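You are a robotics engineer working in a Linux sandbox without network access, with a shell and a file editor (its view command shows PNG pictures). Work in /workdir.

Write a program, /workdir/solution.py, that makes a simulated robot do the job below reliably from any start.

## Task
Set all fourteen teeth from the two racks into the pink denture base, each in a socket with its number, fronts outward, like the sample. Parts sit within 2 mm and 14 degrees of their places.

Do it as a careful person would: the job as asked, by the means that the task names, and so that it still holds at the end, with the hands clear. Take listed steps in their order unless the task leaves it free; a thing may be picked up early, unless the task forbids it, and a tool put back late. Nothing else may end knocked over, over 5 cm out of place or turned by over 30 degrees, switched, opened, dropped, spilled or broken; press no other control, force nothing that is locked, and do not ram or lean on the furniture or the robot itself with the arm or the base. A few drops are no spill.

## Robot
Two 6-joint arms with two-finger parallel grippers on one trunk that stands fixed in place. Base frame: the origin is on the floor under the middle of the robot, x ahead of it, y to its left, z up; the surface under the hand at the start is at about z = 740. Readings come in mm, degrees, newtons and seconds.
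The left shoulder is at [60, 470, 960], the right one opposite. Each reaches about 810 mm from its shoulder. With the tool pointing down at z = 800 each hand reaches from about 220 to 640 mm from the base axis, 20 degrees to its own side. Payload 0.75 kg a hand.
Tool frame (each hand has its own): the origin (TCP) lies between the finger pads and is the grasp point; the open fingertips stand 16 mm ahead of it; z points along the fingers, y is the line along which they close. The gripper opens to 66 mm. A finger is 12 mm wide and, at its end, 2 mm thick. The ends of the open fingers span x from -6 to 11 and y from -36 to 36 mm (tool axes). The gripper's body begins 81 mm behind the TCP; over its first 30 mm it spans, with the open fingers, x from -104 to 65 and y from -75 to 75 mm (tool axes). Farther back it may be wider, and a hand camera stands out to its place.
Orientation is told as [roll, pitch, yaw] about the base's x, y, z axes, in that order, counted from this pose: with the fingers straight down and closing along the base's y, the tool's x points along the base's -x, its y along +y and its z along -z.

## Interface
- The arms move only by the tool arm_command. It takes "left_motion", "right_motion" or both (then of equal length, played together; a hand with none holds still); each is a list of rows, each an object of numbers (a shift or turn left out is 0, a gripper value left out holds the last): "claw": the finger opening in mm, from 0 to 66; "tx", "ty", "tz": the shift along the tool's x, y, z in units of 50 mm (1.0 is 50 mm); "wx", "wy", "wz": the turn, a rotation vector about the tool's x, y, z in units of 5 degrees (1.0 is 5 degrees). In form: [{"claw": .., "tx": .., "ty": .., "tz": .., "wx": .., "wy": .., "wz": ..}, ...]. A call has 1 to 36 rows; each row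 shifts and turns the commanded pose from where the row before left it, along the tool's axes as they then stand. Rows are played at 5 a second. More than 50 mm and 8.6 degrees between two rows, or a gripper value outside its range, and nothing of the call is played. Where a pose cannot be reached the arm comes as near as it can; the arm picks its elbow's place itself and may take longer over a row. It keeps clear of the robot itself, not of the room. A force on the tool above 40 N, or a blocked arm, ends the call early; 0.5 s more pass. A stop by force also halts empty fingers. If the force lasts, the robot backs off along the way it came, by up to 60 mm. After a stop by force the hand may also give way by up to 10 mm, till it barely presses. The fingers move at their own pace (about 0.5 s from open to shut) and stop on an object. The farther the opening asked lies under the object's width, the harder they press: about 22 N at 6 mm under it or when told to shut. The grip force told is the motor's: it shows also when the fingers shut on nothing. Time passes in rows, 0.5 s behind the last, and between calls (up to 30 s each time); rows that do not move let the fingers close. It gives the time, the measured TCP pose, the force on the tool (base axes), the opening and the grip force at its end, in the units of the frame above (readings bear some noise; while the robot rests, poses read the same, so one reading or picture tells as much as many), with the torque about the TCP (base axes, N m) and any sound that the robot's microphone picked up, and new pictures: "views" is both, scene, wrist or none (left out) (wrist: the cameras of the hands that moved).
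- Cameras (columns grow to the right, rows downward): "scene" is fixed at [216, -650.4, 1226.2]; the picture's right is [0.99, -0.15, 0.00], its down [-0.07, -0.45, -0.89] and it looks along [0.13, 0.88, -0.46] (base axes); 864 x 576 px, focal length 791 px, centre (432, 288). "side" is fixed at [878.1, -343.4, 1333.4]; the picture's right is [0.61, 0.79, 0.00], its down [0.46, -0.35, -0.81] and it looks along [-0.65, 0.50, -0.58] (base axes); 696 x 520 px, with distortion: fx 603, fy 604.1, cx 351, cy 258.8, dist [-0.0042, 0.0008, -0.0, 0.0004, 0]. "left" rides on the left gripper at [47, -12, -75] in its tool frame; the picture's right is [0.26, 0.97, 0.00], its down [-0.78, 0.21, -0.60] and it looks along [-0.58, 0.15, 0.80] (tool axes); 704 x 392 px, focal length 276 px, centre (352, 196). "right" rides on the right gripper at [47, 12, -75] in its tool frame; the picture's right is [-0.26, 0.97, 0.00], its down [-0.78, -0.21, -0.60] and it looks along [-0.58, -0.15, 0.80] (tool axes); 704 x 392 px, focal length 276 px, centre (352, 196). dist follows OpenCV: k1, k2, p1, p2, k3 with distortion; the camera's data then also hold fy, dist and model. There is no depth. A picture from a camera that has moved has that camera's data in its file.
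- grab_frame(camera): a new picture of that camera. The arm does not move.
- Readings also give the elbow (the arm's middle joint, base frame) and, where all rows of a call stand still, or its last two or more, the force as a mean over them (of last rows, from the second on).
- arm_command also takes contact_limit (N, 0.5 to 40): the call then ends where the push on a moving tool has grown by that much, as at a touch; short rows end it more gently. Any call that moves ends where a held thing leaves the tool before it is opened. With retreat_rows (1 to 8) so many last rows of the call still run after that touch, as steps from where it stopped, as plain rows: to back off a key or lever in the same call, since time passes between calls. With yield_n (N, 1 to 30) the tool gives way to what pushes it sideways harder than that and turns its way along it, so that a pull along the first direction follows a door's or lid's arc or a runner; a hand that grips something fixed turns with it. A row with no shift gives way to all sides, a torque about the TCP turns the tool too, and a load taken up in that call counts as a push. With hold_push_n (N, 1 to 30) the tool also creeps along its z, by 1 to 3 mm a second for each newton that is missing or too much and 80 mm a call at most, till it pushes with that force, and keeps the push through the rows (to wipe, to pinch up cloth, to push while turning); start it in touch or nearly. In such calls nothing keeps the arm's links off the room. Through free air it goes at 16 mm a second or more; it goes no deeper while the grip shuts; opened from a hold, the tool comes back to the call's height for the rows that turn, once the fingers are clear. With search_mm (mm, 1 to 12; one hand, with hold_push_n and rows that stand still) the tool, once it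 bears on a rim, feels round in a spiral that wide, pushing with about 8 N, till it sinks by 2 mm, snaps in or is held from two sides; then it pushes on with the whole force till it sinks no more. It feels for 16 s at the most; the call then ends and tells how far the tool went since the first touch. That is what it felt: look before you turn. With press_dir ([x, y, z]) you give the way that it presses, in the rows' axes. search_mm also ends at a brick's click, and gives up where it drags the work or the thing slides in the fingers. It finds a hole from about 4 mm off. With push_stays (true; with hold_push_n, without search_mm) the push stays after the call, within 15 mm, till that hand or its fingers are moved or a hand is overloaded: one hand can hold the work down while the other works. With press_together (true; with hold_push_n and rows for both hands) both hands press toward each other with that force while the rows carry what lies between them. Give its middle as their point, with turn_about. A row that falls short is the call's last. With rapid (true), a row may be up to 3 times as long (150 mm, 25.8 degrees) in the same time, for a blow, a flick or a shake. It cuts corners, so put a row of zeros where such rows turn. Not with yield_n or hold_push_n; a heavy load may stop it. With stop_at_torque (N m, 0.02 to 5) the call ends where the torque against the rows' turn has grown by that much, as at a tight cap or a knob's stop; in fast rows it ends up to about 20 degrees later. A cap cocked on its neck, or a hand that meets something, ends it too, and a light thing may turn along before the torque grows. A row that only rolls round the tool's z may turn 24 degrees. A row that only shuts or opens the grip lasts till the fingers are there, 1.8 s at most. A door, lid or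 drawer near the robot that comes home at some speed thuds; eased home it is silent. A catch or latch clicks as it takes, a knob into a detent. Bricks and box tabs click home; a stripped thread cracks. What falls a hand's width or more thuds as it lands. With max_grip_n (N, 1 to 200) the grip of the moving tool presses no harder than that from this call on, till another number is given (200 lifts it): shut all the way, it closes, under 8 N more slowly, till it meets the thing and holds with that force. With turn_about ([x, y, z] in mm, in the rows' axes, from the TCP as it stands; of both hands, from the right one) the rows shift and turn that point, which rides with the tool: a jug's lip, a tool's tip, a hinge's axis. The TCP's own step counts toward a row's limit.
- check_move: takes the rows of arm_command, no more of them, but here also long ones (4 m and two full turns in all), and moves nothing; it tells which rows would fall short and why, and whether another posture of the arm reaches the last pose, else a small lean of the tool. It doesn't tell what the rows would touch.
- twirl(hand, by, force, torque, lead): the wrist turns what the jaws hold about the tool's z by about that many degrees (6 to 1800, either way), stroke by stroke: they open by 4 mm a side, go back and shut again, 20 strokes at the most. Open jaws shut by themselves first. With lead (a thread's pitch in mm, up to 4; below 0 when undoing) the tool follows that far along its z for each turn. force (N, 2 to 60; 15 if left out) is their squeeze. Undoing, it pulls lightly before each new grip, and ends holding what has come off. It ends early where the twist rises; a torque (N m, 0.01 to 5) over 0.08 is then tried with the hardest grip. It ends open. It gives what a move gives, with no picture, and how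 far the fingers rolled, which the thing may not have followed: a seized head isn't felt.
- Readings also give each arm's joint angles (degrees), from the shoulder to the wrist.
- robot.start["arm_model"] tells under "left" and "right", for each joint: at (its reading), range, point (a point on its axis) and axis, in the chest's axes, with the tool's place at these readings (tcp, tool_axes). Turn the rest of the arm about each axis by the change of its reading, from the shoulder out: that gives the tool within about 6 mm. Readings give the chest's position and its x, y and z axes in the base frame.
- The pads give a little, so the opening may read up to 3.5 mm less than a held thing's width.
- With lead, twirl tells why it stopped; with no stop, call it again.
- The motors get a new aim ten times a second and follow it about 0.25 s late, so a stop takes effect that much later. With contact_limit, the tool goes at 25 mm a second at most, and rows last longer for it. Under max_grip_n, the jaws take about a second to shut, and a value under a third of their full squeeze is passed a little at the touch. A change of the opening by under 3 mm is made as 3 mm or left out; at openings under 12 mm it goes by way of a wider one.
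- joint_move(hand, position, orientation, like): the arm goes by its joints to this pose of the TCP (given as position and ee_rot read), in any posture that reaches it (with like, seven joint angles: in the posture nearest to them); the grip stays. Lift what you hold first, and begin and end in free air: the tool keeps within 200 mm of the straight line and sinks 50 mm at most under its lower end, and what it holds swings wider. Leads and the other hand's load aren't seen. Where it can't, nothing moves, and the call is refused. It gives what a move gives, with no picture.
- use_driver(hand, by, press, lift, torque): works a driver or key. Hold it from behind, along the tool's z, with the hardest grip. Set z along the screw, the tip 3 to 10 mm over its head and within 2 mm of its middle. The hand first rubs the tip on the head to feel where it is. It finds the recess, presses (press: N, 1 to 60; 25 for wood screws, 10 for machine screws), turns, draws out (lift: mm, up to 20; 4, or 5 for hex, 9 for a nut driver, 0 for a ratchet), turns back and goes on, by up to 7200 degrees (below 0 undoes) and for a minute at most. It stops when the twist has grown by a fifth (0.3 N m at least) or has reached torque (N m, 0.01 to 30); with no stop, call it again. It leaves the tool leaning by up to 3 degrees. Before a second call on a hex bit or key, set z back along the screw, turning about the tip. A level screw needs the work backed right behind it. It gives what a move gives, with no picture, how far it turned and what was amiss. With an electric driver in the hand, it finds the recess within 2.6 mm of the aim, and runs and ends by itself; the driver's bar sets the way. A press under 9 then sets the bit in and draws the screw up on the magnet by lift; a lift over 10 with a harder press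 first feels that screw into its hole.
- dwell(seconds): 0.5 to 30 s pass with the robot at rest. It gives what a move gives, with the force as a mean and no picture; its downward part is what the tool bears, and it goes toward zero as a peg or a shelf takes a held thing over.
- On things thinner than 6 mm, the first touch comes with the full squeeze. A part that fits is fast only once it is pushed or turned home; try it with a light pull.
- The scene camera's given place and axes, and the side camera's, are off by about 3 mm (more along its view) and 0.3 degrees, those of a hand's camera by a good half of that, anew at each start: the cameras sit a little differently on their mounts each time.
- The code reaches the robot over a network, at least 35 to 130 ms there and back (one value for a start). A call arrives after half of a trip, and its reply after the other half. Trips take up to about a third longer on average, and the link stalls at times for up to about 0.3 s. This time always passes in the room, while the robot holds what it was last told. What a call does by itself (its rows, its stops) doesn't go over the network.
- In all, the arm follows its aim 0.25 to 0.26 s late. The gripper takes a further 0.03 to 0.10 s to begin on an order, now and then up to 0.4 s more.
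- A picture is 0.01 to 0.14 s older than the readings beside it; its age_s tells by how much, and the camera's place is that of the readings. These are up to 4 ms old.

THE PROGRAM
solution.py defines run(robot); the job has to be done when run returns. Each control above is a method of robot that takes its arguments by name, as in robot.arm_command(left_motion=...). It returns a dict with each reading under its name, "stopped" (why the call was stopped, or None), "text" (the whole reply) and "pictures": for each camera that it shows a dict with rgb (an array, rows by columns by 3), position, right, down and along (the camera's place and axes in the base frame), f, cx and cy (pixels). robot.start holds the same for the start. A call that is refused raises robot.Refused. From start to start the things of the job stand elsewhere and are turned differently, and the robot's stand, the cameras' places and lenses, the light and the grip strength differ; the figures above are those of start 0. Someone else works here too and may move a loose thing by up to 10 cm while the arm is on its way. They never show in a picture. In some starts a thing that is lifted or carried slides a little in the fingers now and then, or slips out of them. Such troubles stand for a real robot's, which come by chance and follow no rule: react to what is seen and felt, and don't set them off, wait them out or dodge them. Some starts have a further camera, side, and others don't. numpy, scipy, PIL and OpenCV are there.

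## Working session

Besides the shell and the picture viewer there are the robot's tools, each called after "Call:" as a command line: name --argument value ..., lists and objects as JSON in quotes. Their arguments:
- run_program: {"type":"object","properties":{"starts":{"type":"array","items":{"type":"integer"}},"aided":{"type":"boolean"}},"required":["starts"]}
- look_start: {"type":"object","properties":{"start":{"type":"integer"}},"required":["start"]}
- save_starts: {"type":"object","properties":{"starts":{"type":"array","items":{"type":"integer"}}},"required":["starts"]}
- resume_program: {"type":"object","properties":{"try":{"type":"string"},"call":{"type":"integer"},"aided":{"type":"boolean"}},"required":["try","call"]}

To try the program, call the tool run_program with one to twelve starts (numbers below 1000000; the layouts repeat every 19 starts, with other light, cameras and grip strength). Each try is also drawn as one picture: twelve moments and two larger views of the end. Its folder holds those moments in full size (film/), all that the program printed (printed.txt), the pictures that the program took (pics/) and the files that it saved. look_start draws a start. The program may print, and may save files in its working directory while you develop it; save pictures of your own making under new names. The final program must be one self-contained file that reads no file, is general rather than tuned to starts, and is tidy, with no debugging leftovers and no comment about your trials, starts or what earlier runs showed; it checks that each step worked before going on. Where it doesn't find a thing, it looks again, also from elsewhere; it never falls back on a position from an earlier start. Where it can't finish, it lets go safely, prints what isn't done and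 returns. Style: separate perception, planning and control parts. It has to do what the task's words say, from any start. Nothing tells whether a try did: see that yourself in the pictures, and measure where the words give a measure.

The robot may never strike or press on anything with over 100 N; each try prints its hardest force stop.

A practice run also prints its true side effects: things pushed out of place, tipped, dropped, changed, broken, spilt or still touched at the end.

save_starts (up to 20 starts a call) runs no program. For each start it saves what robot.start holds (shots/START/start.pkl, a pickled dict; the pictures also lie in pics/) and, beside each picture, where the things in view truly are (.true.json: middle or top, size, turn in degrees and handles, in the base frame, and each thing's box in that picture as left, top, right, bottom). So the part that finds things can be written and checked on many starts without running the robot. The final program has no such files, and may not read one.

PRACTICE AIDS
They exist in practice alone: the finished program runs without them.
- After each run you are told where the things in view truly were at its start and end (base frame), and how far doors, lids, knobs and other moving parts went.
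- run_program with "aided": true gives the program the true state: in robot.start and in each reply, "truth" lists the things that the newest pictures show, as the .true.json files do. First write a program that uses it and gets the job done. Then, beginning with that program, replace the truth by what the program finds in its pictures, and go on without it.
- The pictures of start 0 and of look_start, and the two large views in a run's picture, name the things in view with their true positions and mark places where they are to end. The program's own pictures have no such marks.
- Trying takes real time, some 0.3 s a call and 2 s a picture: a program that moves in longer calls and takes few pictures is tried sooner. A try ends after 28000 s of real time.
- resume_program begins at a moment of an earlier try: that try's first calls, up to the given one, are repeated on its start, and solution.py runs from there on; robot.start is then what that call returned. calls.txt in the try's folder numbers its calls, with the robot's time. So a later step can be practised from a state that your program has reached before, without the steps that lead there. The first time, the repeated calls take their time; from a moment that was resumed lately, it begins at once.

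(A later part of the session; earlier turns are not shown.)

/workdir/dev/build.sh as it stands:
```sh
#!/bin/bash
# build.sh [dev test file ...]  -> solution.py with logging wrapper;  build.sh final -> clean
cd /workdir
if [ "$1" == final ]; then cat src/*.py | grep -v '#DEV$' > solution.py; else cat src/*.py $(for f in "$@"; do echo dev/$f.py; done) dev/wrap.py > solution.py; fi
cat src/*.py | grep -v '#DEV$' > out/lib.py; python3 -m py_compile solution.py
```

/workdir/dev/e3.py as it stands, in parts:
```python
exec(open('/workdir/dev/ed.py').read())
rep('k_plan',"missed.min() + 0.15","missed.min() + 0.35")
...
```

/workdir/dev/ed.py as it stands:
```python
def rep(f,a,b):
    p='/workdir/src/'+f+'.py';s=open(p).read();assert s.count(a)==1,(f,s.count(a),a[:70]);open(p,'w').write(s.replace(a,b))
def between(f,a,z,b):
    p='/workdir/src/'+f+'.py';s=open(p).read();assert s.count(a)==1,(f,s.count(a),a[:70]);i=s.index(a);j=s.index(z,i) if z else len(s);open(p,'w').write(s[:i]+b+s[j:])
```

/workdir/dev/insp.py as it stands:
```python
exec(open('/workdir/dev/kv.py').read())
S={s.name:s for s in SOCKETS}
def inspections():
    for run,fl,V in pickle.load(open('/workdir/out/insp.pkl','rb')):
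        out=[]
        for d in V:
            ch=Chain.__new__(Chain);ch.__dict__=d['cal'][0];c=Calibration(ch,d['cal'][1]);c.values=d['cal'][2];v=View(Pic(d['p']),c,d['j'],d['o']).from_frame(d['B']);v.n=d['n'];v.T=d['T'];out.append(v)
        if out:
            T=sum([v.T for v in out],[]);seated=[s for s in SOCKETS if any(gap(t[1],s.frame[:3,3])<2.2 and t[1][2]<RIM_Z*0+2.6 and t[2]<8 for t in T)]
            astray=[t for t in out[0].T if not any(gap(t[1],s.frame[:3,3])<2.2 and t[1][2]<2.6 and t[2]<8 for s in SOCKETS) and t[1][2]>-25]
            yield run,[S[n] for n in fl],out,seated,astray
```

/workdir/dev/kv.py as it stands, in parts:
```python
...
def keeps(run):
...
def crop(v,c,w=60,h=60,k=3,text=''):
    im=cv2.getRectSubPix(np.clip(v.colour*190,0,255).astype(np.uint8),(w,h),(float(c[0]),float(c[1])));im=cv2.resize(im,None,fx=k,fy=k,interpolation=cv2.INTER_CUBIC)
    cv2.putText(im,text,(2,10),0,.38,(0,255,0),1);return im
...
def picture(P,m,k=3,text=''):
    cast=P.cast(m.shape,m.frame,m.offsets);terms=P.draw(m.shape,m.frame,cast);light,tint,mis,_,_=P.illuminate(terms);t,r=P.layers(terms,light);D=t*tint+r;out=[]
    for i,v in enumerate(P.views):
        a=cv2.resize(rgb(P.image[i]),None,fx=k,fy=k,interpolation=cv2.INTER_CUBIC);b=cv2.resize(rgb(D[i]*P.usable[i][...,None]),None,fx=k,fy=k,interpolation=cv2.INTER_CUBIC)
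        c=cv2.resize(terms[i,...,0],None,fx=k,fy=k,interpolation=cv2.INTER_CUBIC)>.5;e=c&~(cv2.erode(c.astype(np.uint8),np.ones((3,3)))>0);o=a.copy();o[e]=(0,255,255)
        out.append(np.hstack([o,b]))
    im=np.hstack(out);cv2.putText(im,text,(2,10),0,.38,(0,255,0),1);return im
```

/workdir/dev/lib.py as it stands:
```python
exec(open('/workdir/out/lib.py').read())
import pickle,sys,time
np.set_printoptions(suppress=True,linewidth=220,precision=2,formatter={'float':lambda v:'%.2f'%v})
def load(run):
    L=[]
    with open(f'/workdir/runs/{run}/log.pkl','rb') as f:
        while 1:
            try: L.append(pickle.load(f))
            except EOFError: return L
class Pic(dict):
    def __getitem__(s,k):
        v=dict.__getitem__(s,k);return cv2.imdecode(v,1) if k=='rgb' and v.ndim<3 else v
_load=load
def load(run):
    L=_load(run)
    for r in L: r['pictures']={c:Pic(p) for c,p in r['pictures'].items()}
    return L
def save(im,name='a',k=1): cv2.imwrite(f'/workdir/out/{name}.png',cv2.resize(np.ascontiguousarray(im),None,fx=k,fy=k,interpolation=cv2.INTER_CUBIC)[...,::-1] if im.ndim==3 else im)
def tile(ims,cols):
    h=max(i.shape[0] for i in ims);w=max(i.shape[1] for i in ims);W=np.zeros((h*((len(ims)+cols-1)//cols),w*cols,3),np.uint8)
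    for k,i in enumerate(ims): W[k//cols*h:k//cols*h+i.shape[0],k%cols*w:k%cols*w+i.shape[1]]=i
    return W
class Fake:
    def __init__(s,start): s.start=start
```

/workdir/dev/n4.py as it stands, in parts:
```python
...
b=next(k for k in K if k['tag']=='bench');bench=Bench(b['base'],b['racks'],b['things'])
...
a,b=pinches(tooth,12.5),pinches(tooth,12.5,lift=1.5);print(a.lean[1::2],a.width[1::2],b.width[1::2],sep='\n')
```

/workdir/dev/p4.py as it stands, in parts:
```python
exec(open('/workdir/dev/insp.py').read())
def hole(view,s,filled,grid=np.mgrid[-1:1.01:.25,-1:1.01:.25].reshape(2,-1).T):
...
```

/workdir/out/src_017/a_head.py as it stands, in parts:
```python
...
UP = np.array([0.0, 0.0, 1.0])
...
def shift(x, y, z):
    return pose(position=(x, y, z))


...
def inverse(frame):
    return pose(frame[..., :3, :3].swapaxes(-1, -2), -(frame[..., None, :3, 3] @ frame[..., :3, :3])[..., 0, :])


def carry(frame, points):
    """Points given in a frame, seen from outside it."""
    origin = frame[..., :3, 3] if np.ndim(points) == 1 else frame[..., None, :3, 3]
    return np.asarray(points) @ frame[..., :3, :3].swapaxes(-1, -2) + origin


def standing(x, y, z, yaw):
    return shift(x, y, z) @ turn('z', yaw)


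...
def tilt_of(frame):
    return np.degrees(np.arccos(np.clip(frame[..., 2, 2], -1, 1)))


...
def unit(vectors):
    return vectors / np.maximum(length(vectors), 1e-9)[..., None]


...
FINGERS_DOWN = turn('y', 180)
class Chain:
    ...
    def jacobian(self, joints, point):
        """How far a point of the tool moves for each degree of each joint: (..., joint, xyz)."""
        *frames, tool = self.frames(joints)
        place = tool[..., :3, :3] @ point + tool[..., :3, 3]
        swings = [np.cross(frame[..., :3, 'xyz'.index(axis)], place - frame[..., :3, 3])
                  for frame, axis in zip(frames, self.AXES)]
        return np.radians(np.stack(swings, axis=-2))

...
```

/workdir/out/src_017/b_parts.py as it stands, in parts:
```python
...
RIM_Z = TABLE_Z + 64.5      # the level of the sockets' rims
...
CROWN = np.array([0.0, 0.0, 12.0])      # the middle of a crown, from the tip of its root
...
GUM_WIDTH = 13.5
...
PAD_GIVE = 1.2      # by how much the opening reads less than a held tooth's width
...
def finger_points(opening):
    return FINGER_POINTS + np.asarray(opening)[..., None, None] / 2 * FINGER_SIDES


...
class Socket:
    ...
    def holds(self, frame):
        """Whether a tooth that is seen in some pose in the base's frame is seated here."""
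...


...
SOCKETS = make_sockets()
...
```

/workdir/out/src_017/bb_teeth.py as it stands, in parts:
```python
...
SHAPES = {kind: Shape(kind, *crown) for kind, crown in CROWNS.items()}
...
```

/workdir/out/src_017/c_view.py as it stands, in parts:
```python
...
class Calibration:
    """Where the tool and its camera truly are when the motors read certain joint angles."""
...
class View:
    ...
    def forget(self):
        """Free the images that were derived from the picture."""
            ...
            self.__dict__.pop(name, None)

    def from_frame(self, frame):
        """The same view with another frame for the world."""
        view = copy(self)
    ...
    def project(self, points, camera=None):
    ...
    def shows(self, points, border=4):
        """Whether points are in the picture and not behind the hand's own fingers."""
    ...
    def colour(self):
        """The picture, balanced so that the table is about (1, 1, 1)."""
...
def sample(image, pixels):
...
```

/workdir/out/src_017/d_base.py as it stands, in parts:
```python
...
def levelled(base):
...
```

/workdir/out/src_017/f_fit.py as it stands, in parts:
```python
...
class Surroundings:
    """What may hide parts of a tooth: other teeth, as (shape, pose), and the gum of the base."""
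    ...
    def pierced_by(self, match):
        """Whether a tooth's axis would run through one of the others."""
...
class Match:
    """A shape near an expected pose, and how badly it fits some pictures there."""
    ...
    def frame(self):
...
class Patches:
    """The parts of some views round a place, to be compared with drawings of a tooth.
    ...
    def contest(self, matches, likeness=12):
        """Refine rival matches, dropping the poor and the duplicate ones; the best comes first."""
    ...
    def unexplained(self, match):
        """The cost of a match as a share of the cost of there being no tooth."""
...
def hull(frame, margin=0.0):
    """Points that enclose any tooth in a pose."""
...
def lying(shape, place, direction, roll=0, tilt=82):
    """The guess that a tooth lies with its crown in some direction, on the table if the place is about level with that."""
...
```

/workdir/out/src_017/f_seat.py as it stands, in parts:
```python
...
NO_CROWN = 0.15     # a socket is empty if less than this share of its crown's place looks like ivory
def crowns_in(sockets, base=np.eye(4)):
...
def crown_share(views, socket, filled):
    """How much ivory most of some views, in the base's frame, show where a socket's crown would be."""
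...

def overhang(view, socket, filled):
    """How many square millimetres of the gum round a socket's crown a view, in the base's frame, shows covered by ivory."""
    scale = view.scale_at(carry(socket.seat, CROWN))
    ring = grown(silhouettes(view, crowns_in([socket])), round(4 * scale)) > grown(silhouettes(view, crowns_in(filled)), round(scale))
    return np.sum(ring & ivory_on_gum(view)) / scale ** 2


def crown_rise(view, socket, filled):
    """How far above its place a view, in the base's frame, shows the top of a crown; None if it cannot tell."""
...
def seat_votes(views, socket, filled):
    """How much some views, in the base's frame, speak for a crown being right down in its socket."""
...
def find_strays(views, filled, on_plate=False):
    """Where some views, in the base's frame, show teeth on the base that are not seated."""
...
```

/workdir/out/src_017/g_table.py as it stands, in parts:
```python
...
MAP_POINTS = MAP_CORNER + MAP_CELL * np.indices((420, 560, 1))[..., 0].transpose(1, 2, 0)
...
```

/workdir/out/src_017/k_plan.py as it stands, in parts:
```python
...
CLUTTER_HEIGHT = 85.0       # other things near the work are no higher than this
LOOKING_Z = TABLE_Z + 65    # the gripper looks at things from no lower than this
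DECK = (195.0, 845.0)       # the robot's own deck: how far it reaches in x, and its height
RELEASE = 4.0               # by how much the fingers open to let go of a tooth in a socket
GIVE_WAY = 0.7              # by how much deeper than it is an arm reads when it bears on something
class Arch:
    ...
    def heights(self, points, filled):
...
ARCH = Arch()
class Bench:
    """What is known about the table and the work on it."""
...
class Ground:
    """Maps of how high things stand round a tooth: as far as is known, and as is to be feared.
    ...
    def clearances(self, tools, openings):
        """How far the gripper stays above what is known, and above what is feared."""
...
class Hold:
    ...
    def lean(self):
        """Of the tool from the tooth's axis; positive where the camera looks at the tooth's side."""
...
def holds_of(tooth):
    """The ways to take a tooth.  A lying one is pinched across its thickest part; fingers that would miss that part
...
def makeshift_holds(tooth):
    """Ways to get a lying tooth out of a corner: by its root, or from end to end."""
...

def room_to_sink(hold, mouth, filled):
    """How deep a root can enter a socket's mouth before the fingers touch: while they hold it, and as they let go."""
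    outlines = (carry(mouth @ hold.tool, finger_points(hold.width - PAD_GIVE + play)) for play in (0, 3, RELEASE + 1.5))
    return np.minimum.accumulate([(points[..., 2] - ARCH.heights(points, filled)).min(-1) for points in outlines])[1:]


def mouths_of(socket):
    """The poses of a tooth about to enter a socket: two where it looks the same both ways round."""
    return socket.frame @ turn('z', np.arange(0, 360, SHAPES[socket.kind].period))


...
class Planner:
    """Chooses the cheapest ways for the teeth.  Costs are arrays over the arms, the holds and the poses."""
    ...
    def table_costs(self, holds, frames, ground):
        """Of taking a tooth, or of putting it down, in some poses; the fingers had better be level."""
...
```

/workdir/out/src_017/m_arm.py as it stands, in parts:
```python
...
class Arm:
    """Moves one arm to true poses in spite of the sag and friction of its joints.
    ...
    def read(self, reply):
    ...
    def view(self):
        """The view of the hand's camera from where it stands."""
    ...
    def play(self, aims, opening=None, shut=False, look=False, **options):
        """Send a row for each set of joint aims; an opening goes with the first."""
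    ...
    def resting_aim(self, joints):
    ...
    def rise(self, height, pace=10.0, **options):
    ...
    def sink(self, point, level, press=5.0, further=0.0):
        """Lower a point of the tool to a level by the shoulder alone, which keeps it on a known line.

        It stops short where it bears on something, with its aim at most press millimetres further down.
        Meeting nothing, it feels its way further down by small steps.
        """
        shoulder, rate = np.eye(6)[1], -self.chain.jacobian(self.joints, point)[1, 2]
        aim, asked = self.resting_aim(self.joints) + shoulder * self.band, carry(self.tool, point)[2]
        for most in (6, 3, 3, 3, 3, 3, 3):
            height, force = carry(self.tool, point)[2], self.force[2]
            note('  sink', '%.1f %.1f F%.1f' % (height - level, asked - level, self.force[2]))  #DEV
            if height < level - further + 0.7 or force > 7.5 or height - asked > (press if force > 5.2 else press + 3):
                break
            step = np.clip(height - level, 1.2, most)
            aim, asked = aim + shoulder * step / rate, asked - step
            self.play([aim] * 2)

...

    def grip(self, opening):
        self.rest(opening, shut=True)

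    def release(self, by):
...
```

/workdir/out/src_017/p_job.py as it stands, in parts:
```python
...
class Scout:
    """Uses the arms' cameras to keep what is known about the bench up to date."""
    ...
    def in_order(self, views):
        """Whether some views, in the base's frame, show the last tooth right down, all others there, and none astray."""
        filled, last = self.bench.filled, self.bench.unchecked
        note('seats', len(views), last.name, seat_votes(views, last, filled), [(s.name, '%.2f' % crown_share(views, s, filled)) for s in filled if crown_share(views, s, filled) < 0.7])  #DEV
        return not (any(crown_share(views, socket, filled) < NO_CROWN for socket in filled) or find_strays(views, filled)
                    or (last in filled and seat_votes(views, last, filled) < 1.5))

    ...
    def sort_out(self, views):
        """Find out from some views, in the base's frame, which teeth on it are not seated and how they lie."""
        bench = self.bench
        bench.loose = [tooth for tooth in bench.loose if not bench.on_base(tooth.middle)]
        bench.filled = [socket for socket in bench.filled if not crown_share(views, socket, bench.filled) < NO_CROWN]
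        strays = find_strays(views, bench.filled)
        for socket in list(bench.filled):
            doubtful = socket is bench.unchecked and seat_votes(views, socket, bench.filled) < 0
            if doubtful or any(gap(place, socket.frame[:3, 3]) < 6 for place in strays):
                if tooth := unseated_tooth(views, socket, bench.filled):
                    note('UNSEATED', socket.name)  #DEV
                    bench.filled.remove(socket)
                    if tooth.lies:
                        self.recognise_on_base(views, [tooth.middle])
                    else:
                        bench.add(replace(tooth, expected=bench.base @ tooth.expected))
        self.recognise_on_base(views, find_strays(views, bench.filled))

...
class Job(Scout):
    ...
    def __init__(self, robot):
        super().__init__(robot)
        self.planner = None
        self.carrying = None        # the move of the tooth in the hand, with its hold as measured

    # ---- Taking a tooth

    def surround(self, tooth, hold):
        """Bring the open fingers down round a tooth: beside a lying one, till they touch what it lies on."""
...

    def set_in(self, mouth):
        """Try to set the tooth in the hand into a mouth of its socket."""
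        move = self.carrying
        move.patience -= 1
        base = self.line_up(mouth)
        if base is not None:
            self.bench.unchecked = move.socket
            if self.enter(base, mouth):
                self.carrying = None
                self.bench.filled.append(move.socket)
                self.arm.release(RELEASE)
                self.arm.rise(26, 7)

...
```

```bash
cd /workdir; export OMP_NUM_THREADS=1; python3 - <<'E'
import pickle,numpy as np
R=pickle.load(open('out/p4.pkl','rb'))
for r in R:
    if not r[3]: print(r[:4],(r[4]*100).round())
E
cat > dev/p5.py <<'E'
exec(open('/workdir/dev/insp.py').read())
def fit(views,socket,filled,verbose=False):
    others = Surroundings(crowns_in(other for other in filled if other is not socket), np.eye(4))
    patches = Patches(views, hull(shift(0, 0, 5) @ socket.seat, 6), others, slack=1.5)
    seated = Match(SHAPES[socket.kind], shift(0, 0, 0.5) @ socket.seat, shift(*CROWN), (0.5, 0.5, 0.6, 3, 3, 3))
    rivals = [replace(seated, expected=shift(0, 0, rise) @ socket.seat, spread=(1.5, 1.5, 1.5, 12, 12, 20)) for rise in (3.5, 6.5)]
    rivals += [replace(seated, expected=socket.frame @ shift(x,y,0), spread=(2,2, 1, 12, 12, 20)) for x,y in ((3,0),(-3,0),(0,3),(0,-3),(2.5,2.5),(2.5,-2.5),(-2.5,2.5),(-2.5,-2.5))]
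    rivals += [lying(seated.shape, socket.frame[:3, 3] + 3 * UP, direction, roll, 90) for direction in range(0, 360, 30) for roll in (0, 90)]
    ms = patches.contest([seated, *(replace(rival, handicap=1.25) for rival in rivals)], 0)
    for best in ms[:3 if verbose else 1]: print('   ',carry(inverse(socket.seat),carry(best.frame, CROWN))-CROWN, 'tilt %.0f u %.2f pierce %d' % (tilt_of(best.frame), patches.unexplained(best),others.pierced_by(best)),'hc',best.handicap)
    return patches,ms
for run,f,V,seated,astray in inspections():
    if not f or len(V)<5: continue
    s=f[-1];votes=seat_votes(V,s,f)
    if votes<0 or s not in seated:
        print(run,V[0].n,s.name,s in seated,votes,[crown_rise(v,s,f) for v in V],[(t[0],carry(inverse(s.seat),t[1]),t[2]) for t in astray]);P,ms=fit(V,s,f,s not in seated)
        if s not in seated and run=='017_start31': save(tile([picture(P,m,2) for m in ms[:3]],1))
    for v in V: v.forget()
E
time python3 dev/p5.py 2>&1 | cut -c1-200
```

```text
('016_start3802', 107, '3 right', False) [ 4. 10. 12. 26. 22.]
('016_start3802', 210, '3 right', False) [27. 16.]
('016_start3802', 228, '3 right', False) [ 5. 11.]
('016_start3802', 300, '3 right', False) [19.  0.]
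('016_start3802', 326, '3 right', False) [10.  0.]
('016_start3802', 355, '3 right', False) [ 0. 14.]
('016_start3802', 375, '3 right', False) [ 0. 11.]
('016_start3802', 468, '3 right', False) [30.  5.  0. 12.  0.]
('016_start3802', 539, '3 right', False) [0. 7.]
('016_start3802', 623, '3 right', False) [0. 0.]
('016_start3802', 646, '3 right', False) [9. 0.]
('016_start3802', 671, '3 right', False) [0. 7.]
('016_start3802', 742, '3 right', False) [7. 0.]
('016_start3802', 767, '3 right', False) [ 0. 10. 25.]
('015_start3', 225, '4 left', False) [0. 0.]
('015_start3', 252, '4 left', False) [ 0. 10.]
('015_start3', 284, '4 left', False) [0. 0. 0. 0. 0.]
('015_start3', 325, '4 left', False) [0. 0. 0. 0. 0.]
('015_start3', 379, '4 left', False) [4. 0.]
('015_start3', 403, '4 left', False) [0. 0.]
('015_start3', 428, '4 left', False) [0. 0.]
('015_start3', 483, '4 left', False) [0. 0.]
('015_start3', 507, '4 left', False) [0. 0.]
('015_start3', 536, '4 left', False) [2. 0.]
('015_start3', 566, '4 left', False) [0. 0.]
('015_start3', 627, '4 left', False) [0. 0. 0. 0. 0.]
('015_start3', 657, '4 left', False) [0. 0. 0. 0.]
('017_start31', 357, '4 right', False) [26.  1. 49. 41.  9.]
('017_start31', 383, '4 right', False) [41.  0. 19. 33.]
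('017_start31', 472, '4 right', False) [ 0. 43. 16.  0.  0.]
('017_start31', 503, '4 right', False) [ 1. 69.  0.]
('017_start31', 526, '4 right', False) [5. 0. 6.]
('017_start31', 558, '4 right', False) [36.  0. 16.]
('017_start31', 590, '4 right', False) [ 0. 79.]
('017_start31', 644, '4 right', False) [ 6.  9. 42. 37.]
016_start12 543 6 left True -6.5 [np.float64(0.0), np.float64(1.25), np.float64(0.5), np.float64(3.25), np.float64(2.25)] []
    [0.02 0.39 0.66] tilt 4 u 0.56 pierce 0 hc 1.0
016_start1901 451 1 left True -0.5 [None, None, np.float64(5.75), None, np.float64(0.0)] []
    [0.01 0.09 0.50] tilt 1 u 0.27 pierce 0 hc 1.0
016_start3802 107 3 right False -2.5 [np.float64(3.75), np.float64(-0.75), np.float64(-2.25), np.float64(-1.0), np.float64(-2.25)] [('lateral incisor', array([0.60, -0.01, 7.90]), 11)]
    [0.66 0.31 -0.52] tilt 10 u 0.50 pierce 0 hc 1.0
    [0.18 1.10 -0.13] tilt 14 u 0.49 pierce 0 hc 1.25
    [0.95 0.29 1.50] tilt 11 u 0.56 pierce 0 hc 1.25
017_start31 357 4 right False -2.5 [np.float64(2.5), np.float64(4.75), np.float64(1.0), np.float64(3.5), np.float64(-2.25)] [('premolar', array([2.21, 1.18, 13.90]), 34)]
    [0.85 0.29 0.21] tilt 16 u 0.40 pierce 0 hc 1.0
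    [0.31 -1.00 3.91] tilt 15 u 0.39 pierce 0 hc 1.25
    [-0.35 -0.95 3.51] tilt 11 u 0.41 pierce 0 hc 1.25
017_start31 472 3 right True -2.0 [None, np.float64(0.5), np.float64(3.25), np.float64(5.25), None] [('premolar', array([9.44, 2.55, 13.90]), 34)]
    [0.21 -0.28 0.79] tilt 4 u 0.42 pierce 0 hc 1.0
017_start21 374 2 left True -1.0 [None, np.float64(0.0), np.float64(-2.5), np.float64(3.0), np.float64(0.75)] []
    [-0.09 0.17 0.41] tilt 2 u 0.30 pierce 0 hc 1.0
017_start20 453 3 left True -1.0 [np.float64(3.25), np.float64(0.5), np.float64(3.75), None, np.float64(0.75)] []
    [0.16 0.22 1.28] tilt 2 u 0.27 pierce 0 hc 1.0
017_start34 222 2 left True -1.0 [np.float64(4.5), np.float64(0.5), None, np.float64(4.25), np.float64(0.25)] []
    [0.28 0.02 0.44] tilt 2 u 0.29 pierce 0 hc 1.0
real	1m50.714s
user	1m48.963s
sys	0m1.702s
```

```bash
cd /workdir; export OMP_NUM_THREADS=1; cat > dev/p6.py <<'E'
exec(open('/workdir/dev/insp.py').read())
R=pickle.load(open('out/p4.pkl','rb'));want={}
top=sorted([(-h,r[0],r[1],r[2],i) for r in R if r[3] for i,h in enumerate(r[4]) if h==h])[:60:3]+[(-h,r[0],r[1],r[2],i) for r in R if not r[3] and r[0]=='017_start31' for i,h in enumerate(r[4]) if h>.25]
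ims={}
for run,f,V,seated,astray in inspections():
    for t in top:
        if t[1]==run and t[2]==V[0].n:
            v=V[t[4]];s=S[t[3]];c=v.project(s.frame[:3,3]+3*UP);im=crop(v,c,50,50,4,'%s %d %.0f %s'%(t[3],-100*t[0],np.degrees(np.arccos(unit(v.camera[:3,3]-s.frame[:3,3])[2])),'' if s in seated else 'BAD'))
            p=(v.project(s.rim)-c+24.5+.5)*4-.5;cv2.polylines(im,[np.round(p).astype(np.int32)],True,(0,255,255),1);ims[t]=im
    for v in V: v.forget()
save(tile([ims[t] for t in top],8))
E
python3 dev/p6.py
```

```text
(no output)
```

View /workdir/out/a.png

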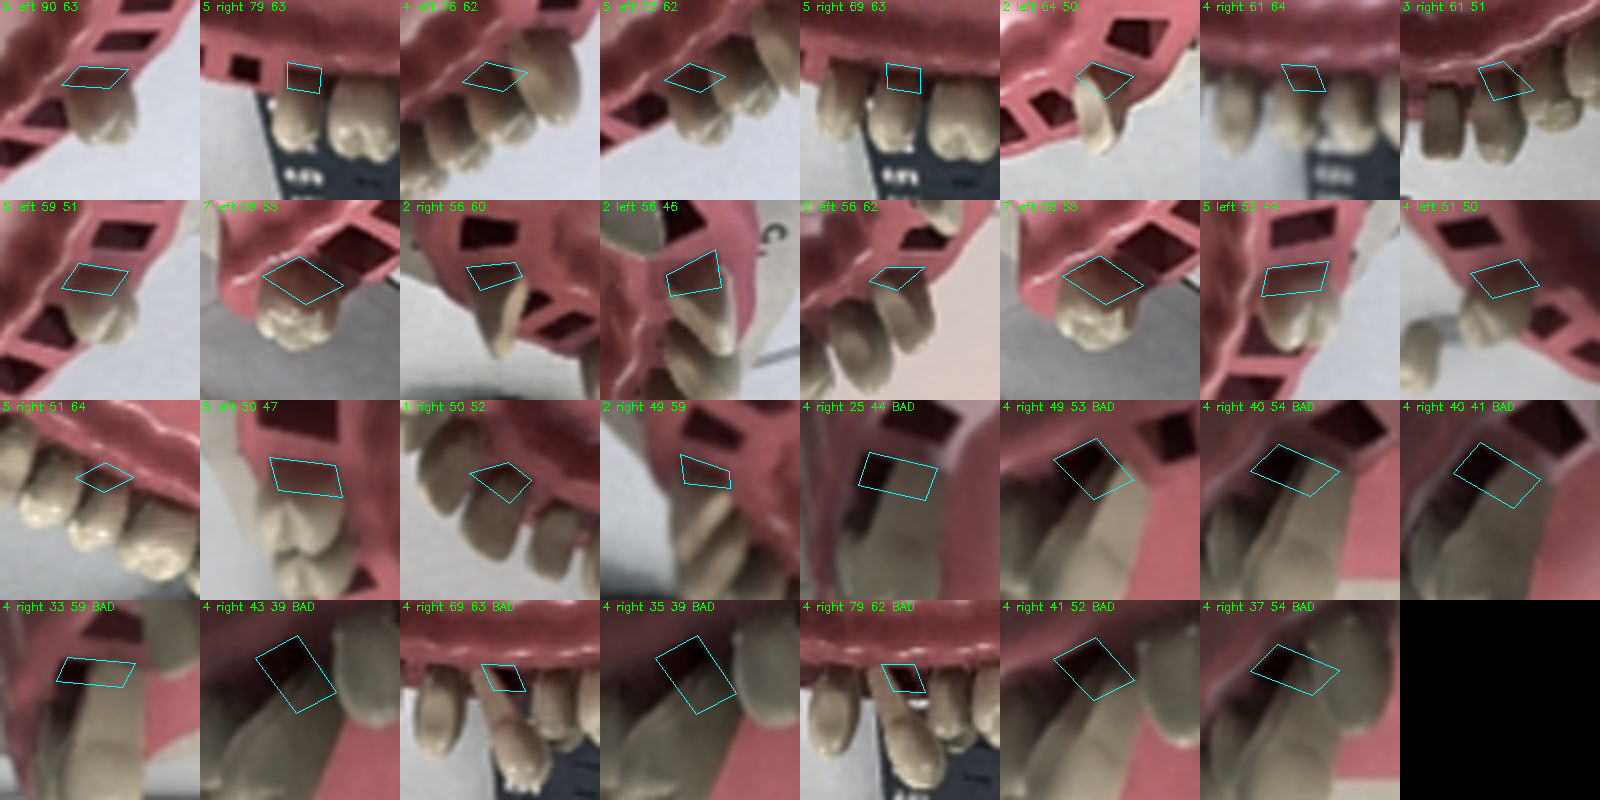

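```bash
cd /workdir; export OMP_NUM_THREADS=1; cat > dev/p4.py <<'E'
exec(open('/workdir/dev/insp.py').read())
def hole(view,s,filled,grid=np.mgrid[-1:1.01:.25,-1:1.01:.25].reshape(2,-1).T):
    u,v=grid.T[:,:,None]*0.72/2+.5
    pts=(s.rim[0]*(1-u)+s.rim[1]*u)*(1-v)+(s.rim[3]*(1-u)+s.rim[2]*u)*v
    if not view.shows(pts).all(): return [np.nan]*4
    px=view.project(pts);r,g,b=(sample(view.colour[...,i],px) for i in(0,1,2))
    ring=view.project(carry(s.frame,[(x,y*5.2,0) for x in(-2,-1,0,1,2) for y in(-1,1)]));gr=np.median(sample(view.colour[...,1],ring))
    cr=np.median(sample(view.colour[...,1],view.project(carry(s.seat,CROWN+np.mgrid[-1:2,-1:2,-2:3].reshape(3,-1).T))))
    k=np.argsort(g)[:20];return np.percentile(g,20),gr,cr,(r[k].mean()+.02)/(g[k].mean()+.02)
R=[]
for run,f,V,seated,astray in inspections():
    for s in SOCKETS:
        if s in f or s not in seated: R.append((run,V[0].n,s.name,s in seated,np.array([hole(v,s,f) for v in V]),s in f))
    for v in V: v.forget()
pickle.dump(R,open('out/p4.pkl','wb'))
E
python3 dev/p4.py; python3 - <<'E'
import pickle,numpy as np
np.set_printoptions(precision=2,suppress=True,linewidth=200)
R=pickle.load(open('out/p4.pkl','rb'))
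A=np.vstack([r[4] for r in R if r[3]]);B=np.vstack([r[4] for r in R if not r[3] and r[0]=='017_start31' and r[2]=='4 right' and r[5]]);E=np.vstack([r[4] for r in R if not r[5]])
for nm,f in (('g',lambda a:a[:,0]),('g/gum',lambda a:a[:,0]/a[:,1]),('g/crown',lambda a:a[:,0]/a[:,2]),('g/max',lambda a:a[:,0]/a[:,1:3].max(1)),('g/red',lambda a:a[:,0]/a[:,3]),('1/red',lambda a:1/a[:,3])):
    print(nm,'seated',np.nanpercentile(f(A),[0,.1,.5,2,10,50]),'empty',np.nanpercentile(f(E),[10,50,75,90]));print('    bad',np.sort(f(B))[:16])
E
```

```text
g seated [0.05 0.06 0.09 0.11 0.16 0.27] empty [0.02 0.07 0.12 0.16]
    bad [0.01 0.02 0.02 0.02 0.02 0.02 0.03 0.03 0.03 0.04 0.04 0.11 0.11 0.16 0.19 0.2 ]
g/gum seated [0.17 0.19 0.23 0.28 0.37 0.61] empty [0.04 0.12 0.2  0.26]
    bad [0.02 0.03 0.04 0.04 0.05 0.07 0.07 0.09 0.11 0.12 0.13 0.29 0.32 0.43 0.47 0.47]
g/crown seated [0.15 0.19 0.22 0.26 0.32 0.48] empty [0.04 0.14 0.24 0.41]
    bad [0.02 0.02 0.03 0.03 0.04 0.05 0.06 0.07 0.08 0.1  0.1  0.18 0.23 0.35 0.5  0.56]
g/max seated [0.15 0.18 0.2  0.25 0.31 0.47] empty [0.04 0.11 0.19 0.25]
    bad [0.02 0.02 0.03 0.03 0.04 0.05 0.06 0.07 0.08 0.1  0.1  0.18 0.23 0.35 0.43 0.47]
g/red seated [0.03 0.04 0.05 0.07 0.1  0.2 ] empty [0.   0.02 0.05 0.07]
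    bad [0.   0.   0.01 0.01 0.01 0.01 0.01 0.01 0.01 0.02 0.02 0.06 0.07 0.12 0.14 0.14]
1/red seated [0.45 0.47 0.51 0.54 0.6  0.74] empty [0.24 0.36 0.42 0.47]
    bad [0.2  0.26 0.31 0.36 0.38 0.38 0.39 0.4  0.41 0.43 0.43 0.52 0.63 0.67 0.71 0.71]
```

```bash
cd /workdir; export OMP_NUM_THREADS=1; python3 - <<'E'
import pickle,numpy as np
np.set_printoptions(precision=3,suppress=True,linewidth=200)
R=pickle.load(open('out/p4.pkl','rb'))
A=np.vstack([r[4] for r in R if r[3]]);B=np.vstack([r[4] for r in R if not r[3] and r[0]=='017_start31' and r[2]=='4 right' and r[5]]);E=np.vstack([r[4] for r in R if not r[5]])
for nm,f in (('g/crown/red',lambda a:a[:,0]/a[:,2]/a[:,3]),('g/crown/red2',lambda a:a[:,0]/a[:,2]/a[:,3]**2),('g/red2',lambda a:a[:,0]/a[:,3]**2),('g/red3',lambda a:a[:,0]/a[:,3]**3)):
    print(nm,'seated',np.nanpercentile(f(A),[0,.1,.5,2,10,50]),'empty',np.nanpercentile(f(E),[10,50,75,90]),np.mean(f(E)[np.isfinite(f(E))]<np.nanmin(f(A))));print('    bad',np.sort(f(B))[:16])
E
```

```text
g/crown/red seated [0.08  0.098 0.122 0.154 0.199 0.35 ] empty [0.01  0.053 0.101 0.172] 0.659077109896782
    bad [0.004 0.007 0.011 0.011 0.015 0.02  0.023 0.028 0.029 0.039 0.044 0.116 0.119 0.234 0.379 0.424]
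g/crown/red2 seated [0.04  0.048 0.067 0.086 0.122 0.255] empty [0.003 0.019 0.042 0.075] 0.73224043715847
    bad [0.001 0.002 0.003 0.004 0.006 0.008 0.009 0.01  0.011 0.015 0.019 0.063 0.074 0.157 0.29  0.3  ]
g/red2 seated [0.012 0.018 0.027 0.038 0.058 0.144] empty [0.001 0.008 0.021 0.032] 0.5856102003642987
    bad [0.    0.001 0.002 0.002 0.003 0.003 0.003 0.005 0.005 0.007 0.008 0.03  0.045 0.092 0.093 0.098]
g/red3 seated [0.005 0.009 0.014 0.021 0.035 0.106] empty [0.    0.003 0.009 0.015] 0.6414693381906497
    bad [0.    0.    0.    0.001 0.001 0.001 0.001 0.002 0.002 0.003 0.003 0.016 0.029 0.062 0.07  0.071]
```

```bash
cd /workdir; export OMP_NUM_THREADS=1; python3 - <<'E'
exec(open('/workdir/dev/ed.py').read())
rep('f_seat','''def overhang(view, socket, filled):''','''def hole_shows(view, socket):
    """Whether a view, in the base's frame, shows the dark red inside of a socket, which a seated tooth would hide."""
    across, along = np.mgrid[0.14:0.87:0.09, 0.14:0.87:0.09].reshape(2, -1, 1)
    front, back = (socket.rim[left] + across * (socket.rim[right] - socket.rim[left]) for left, right in ((0, 1), (3, 2)))
    mouth, crown = front + along * (back - front), carry(socket.seat, CROWN + np.mgrid[-1:2, -1:2, -2:3].reshape(3, -1).T)
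    red, green = (sample(view.colour[..., channel], view.project(mouth)) for channel in (0, 1))
    darkest = np.argsort(green)[:len(green) // 4]
    paleness = (green[darkest].mean() + 0.02) / (red[darkest].mean() + 0.02)
    ivory = np.median(sample(view.colour[..., 1], view.project(crown)))
    return view.shows(mouth).all() and np.percentile(green, 20) * paleness ** 2 < 0.04 * ivory


def is_vacant(views, socket, filled, votes):
    """Whether some views, in the base's frame, miss a socket's crown, or a number of them see into it."""
    return crown_share(views, socket, filled) < NO_CROWN or sum(hole_shows(view, socket) for view in views) >= votes


def overhang(view, socket, filled):''')
rep('p_job','''any(crown_share(views, socket, filled) < NO_CROWN for socket in filled) or''','''any(is_vacant(views, socket, filled, 1) for socket in filled) or''')
rep('p_job','''if not crown_share(views, socket, bench.filled) < NO_CROWN]''','''if not is_vacant(views, socket, bench.filled, 2)]''')
rep('m_arm','''    def grip(self, opening):''','''    def ease(self):
        """Take the load off what the tool bears on: the shoulder is aimed just so far up that only that load can lift it."""
        rest = self.resting_aim(self.joints)
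        self.play([rest - SHOULDER * self.band] * 2 + [rest])

    def grip(self, opening):''')
rep('m_arm','''        shoulder, rate = np.eye(6)[1], -self.chain.jacobian(self.joints, point)[1, 2]
        aim, asked = self.resting_aim(self.joints) + shoulder * self.band,''','''        rate = -self.chain.jacobian(self.joints, point)[1, 2]
        aim, asked = self.resting_aim(self.joints) + SHOULDER * self.band,''')
rep('m_arm','aim + shoulder * step','aim + SHOULDER * step')
rep('m_arm','''no lower than this
''','''no lower than this
SHOULDER = np.eye(6)[1]     # picks out the joint that raises the arm
''')
between('k_plan','def room_to_sink(','def mouths_of(','''def room_to_sink(hold, mouth, filled, plays=(3, RELEASE + 1.5)):
    """How deep a root can enter a socket's mouth before the fingers touch, if they have some more and more play:
    by default, that of holding the tooth and that of letting go."""
    outlines = (carry(mouth @ hold.tool, finger_points(hold.width - PAD_GIVE + play)) for play in (0, *plays))
    return np.minimum.accumulate([(points[..., 2] - ARCH.heights(points, filled)).min(-1) for points in outlines])[1:]


def parting(hold, mouth, filled, depth):
    """By how much the fingers open to let go of a tooth at some depth in a socket: as far as they stay well clear."""
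    shut, *parted = room_to_sink(hold, mouth, filled, (3, *np.arange(RELEASE + 4, 13)))
    return RELEASE + np.sum(np.array(parted) > min(depth, shut) - 0.3)


''')
rep('k_plan','by how much the fingers open to let go','by how much the fingers open at least to let go')
rep('p_job','''                self.carrying = None
                self.bench.filled.append(move.socket)
                self.arm.release(RELEASE)
                self.arm.rise(26, 7)
''','''                self.let_go(base, mouth)
''')
rep('p_job','''    def set_in(self, mouth):''','''    def let_go(self, base, mouth):
        """Leave the tooth in the hand in its socket.  A hand that still pressed would drop as it opens."""
        arm, move = self.arm, self.carrying
        arm.ease()
        depth = (base @ mouth)[2, 3] - (arm.tool @ inverse(move.hold.tool))[2, 3]
        by = parting(move.hold, mouth, self.bench.filled, depth)
        self.carrying = None
        self.bench.filled.append(move.socket)
        arm.release(by)
        note('released', 'depth %.1f -> %.1f' % (depth, (base @ mouth)[2, 3] - (arm.tool @ inverse(move.hold.tool))[2, 3]), 'by', by, 'w %.1f of %.1f' % (arm.opening, arm.claw))  #DEV
        arm.rise(26, 7)

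    def set_in(self, mouth):''')
E
dev/build.sh; cat dev/n4.py; cat > dev/p7.py <<'E'
# emulate sort_out on a logged inspection
exec(open('/workdir/dev/insp.py').read())
note=print;true_of=lambda *a:''
for run,f,V,seated,astray in inspections():
    if run==sys.argv[1] and V[0].n in map(int,sys.argv[2:]):
        base=standing(450,0,RIM_Z,0);z=np.zeros(MAP_POINTS.shape[:2],bool);sc=Scout.__new__(Scout);b=sc.bench=Bench(base,z,z);b.filled=list(f);b.unchecked=f[-1]
        print(V[0].n,'astray',astray,'ok?',sc.in_order(V[:2]),[[int(hole_shows(v,s)) for v in V] for s in f]);print(find_strays(V,[s for s in f if s in seated]));sc.sort_out(V)
        print([s.name for s in f if s not in b.filled],[(t.shape.kind,carry(inverse(base),t.middle),tilt_of(t.frame)) for t in b.loose])
E
python3 dev/p7.py 017_start31 357 472 644
```

```text
exec(open('/workdir/dev/kv.py').read())
run,n=sys.argv[1],int(sys.argv[2]);L,K,ch=keeps(run);st=L[0]
st=dict(st);arms=[Arm(Fake(st),h) for h in('left','right')]
for a in arms:
    for k in K:
        for d in k.get('views',[]):
            if d['hand']==a.hand: a.calibration=Calibration(a.chain,d['cal'][1]);a.calibration.values=d['cal'][0]
b=next(k for k in K if k['tag']=='bench');bench=Bench(b['base'],b['racks'],b['things'])
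bench.places=[b['base'][:3,3]]+[k['m'].frame[:3,3] for k in K if k['tag']=='examine' and k.get('m') and k['n']<=b['n']]
tooth=next(k['m'] for k in K if k['tag']=='examine' and k['n']==n);bench.loose=[tooth]
fl=([dict(filled=[])]+[k for k in K if k['tag']=='inspect' and k['n']<=n])[-1]['filled'];bench.filled=[s for s in SOCKETS if s.name in fl]
for v in next(k for k in K if k['tag']=='examine' and k['n']==n)['v']: bench.racks=trim_racks(bench.racks,v(),tooth.middle)
P=Planner(arms,bench);np.set_printoptions(suppress=True,linewidth=200,precision=1)
print(tooth.shape.kind,tooth.middle,'axis',heading(tooth.frame[:3,2]),'tilt',tilt_of(tooth.frame),'x.z',tooth.frame[2,0],'y.z',tooth.frame[2,1])
for tooth,socket in P.agenda():
    holds,ground=holds_of(tooth)+makeshift_holds(tooth),Ground(bench,tooth);tk=P.table_costs(holds,tooth.frame[None],ground)[...,0];on=P.socket_costs(holds,socket,ground).min(-1);tools=tooth.frame@holds.tool
    S=strain(arms,tools);Kn=ground.clearances(tools,holds.approach)[0];fr,c=P.rests(tooth,holds,socket,ground)
    for h in range(len(holds.width)): print('lean %4.0f tilt %3.0f cant %3.0f w %.1f'%(holds.lean[h],tilt_of(tools[h]@FINGERS_DOWN),np.degrees(np.arcsin(tools[h][2,1])),holds.width[h]),'strain',S[:,h],'clear %.1f'%Kn[h],'take',tk[:,h],'direct',on[:,h],'rest',c.min(-1)[:,h]) if S[:,h].min()<np.inf else 0
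m=P.next_move();print(None if m is None else (m.arm.hand,m.hold.lean,m.hold.width))
c=map_cells(tooth.middle);i,j=int(c[0]),int(c[1]);print(MAP_CELL)
for r in range(i+14,i-15,-1): print(''.join('T' if (r,q) in set(zip(*map(lambda a:a.tolist(),map_cells(carry(tooth.frame,tooth.shape.surface[::20]))))) else '#' if bench.racks[r,q] else 'o' if bench.things[r,q] else '.' for q in range(j+25,j-26,-1)))
a,b=pinches(tooth,12.5),pinches(tooth,12.5,lift=1.5);print(a.lean[1::2],a.width[1::2],b.width[1::2],sep='\n')
357 astray [('premolar', array([20.98, -7.05, 6.50]), 34)] ok? False [[0, 0, 0, 0, 0], [0, 0, 0, 0, 0], [0, 0, 0, 0, 0], [0, 0, 0, 0, 0], [0, 0, 0, 0, 0], [0, 0, 0, 0, 0], [1, 0, 1, 1, 0]]
[array([19.20, -10.33, 2.91])]
['4 right'] [('canine', array([19.57, -8.61, 3.78]), np.float64(21.337213109904685))]
472 astray [('premolar', array([20.98, -7.05, 6.50]), 34)] ok? False [[0, 0, 0, 0, 0], [0, 0, 0, 0, 0], [0, 0, 0, 0, 0], [0, 0, 0, 0, 0], [0, 0, 0, 0, 0], [0, 0, 0, 0, 0], [0, 1, 0, 0, 0], [0, 0, 0, 0, 0], [0, 0, 0, 0, 0]]
[]
[] []
644 astray [('premolar', array([22.26, -7.24, 6.50]), 33)] ok? True [[0, 0, 0, 0], [0, 0, 0, 0], [0, 0, 0, 0], [0, 0, 0, 0], [0, 0, 0, 0], [0, 0, 0, 0], [0, 0, 1, 1], [0, 0, 0, 0], [0, 0, 0, 0], [0, 0, 0, 0], [0, 0, 0, 0], [0, 0, 0, 0], [0, 0, 0, 0], [0, 0, 0, 0]]
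[]
['4 right'] []
```

```bash
cd /workdir; export OMP_NUM_THREADS=1; cat > dev/p8.py <<'E'
# a stray on the base as in a logged run: p8 RUN n(confirm)
exec(open('/workdir/dev/kv.py').read())
run,n=sys.argv[1],int(sys.argv[2]);L,K,ch=keeps(run);st=dict(L[0]);arms=[Arm(Fake(st),h) for h in('left','right')]
for a in arms:
    for k in K:
        for d in k.get('views',[]):
            if d['hand']==a.hand: a.calibration=Calibration(a.chain,d['cal'][1]);a.calibration.values=d['cal'][0]
b=next(k for k in K if k['tag']=='bench');last=[k for k in K if k['tag'] in('inspect','ofbase') and k['n']<=n][-1]
bench=Bench(levelled(last['bases'][-1]),b['racks'],b['things']);bench.filled=[s for s in SOCKETS if s.name in last['filled']]
bench.places=[b['base'][:3,3]]+[k['m'].frame[:3,3] for k in K if k['tag']=='examine' and k.get('m') and k['n']<=b['n']]
tooth=next(k['m'] for k in K if k['tag']=='confirm' and k['n']>=n);bench.loose=[tooth];P=Planner(arms,bench);ground=Ground(bench,tooth)
np.set_printoptions(suppress=True,linewidth=200,precision=1)
if __name__=='__main__' and len(sys.argv)<4:
  F=inverse(bench.base)@tooth.frame;print(F[:3,3],carry(F,(0,0,16)),carry(F,tooth.shape.surface)[:,2].min())
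  for nm,holds in(('pinch',holds_of(tooth)),('make',makeshift_holds(tooth))):
    tk=P.table_costs(holds,tooth.frame[None],ground)[...,0].min(0);tools=tooth.frame@holds.tool;Kn=ground.clearances(tools,holds.approach)[0];K2=ground.clearances(tools,holds.width+3)[0]
    for h in np.argsort(tk)[:6]: print(nm,'lean %4.0f tilt %3.0f cant %3.0f w %.1f'%(holds.lean[h],tilt_of(tools[h]@FINGERS_DOWN),np.degrees(np.arcsin(tools[h][2,1])),holds.width[h]),'clear %.1f %.1f'%(Kn[h],K2[h]),'take %.1f'%tk[h])
  v=[k for k in K if k['tag']=='inspect' and k['n']<=n][-1];ims=[]
  for lv,B in zip(v['v'],v['bases']):
    w=lv().from_frame(B);c=w.project(np.array([0,-5,-5.]));im=crop(w,c,130,130,4)
    for z,off,col in((0,-GUM_WIDTH/2,(0,255,255)),(-9.5,-GUM_WIDTH/2,(0,255,0)),(0,GUM_WIDTH/2,(0,255,255))):
        pts=np.array([carry(s.frame,(0,-off,z)) for s in SOCKETS]);cv2.polylines(im,[np.round((w.project(pts)-c+64.5+.5)*4-.5).astype(np.int32)],False,col,1)
    ims.append(im)
  save(tile(ims,3))
E
python3 dev/p8.py 017_start21 481
```

```text
[-12.   -7.   -6.3] [ 4.  -7.1 -5.9] -9.120471480816697
pinch lean  -59 tilt  30 cant   0 w 8.2 clear -6.8 -4.5 take 33.8
pinch lean  124 tilt  35 cant  -0 w 8.2 clear -6.9 -5.5 take 34.7
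pinch lean  -67 tilt  22 cant   0 w 8.2 clear -7.0 -4.0 take 34.8
pinch lean  -53 tilt  36 cant   0 w 8.2 clear -7.0 -6.7 take 34.8
pinch lean   59 tilt  30 cant   0 w 8.2 clear -7.0 -6.5 take 35.0
pinch lean   67 tilt  22 cant   0 w 8.2 clear -7.0 -4.4 take 35.0
make lean   25 tilt  25 cant  -0 w 15.6 clear -8.8 -8.8 take 47.7
make lean -131 tilt  42 cant   0 w 6.3 clear -13.8 -14.2 take inf
make lean -124 tilt  35 cant   0 w 6.9 clear -12.8 -13.1 take inf
make lean  131 tilt  42 cant  -0 w 6.3 clear -12.2 -13.2 take inf
make lean -101 tilt  12 cant   0 w 8.2 clear -9.7 -10.2 take inf
make lean  101 tilt  12 cant  -0 w 8.2 clear -11.0 -9.2 take inf
```

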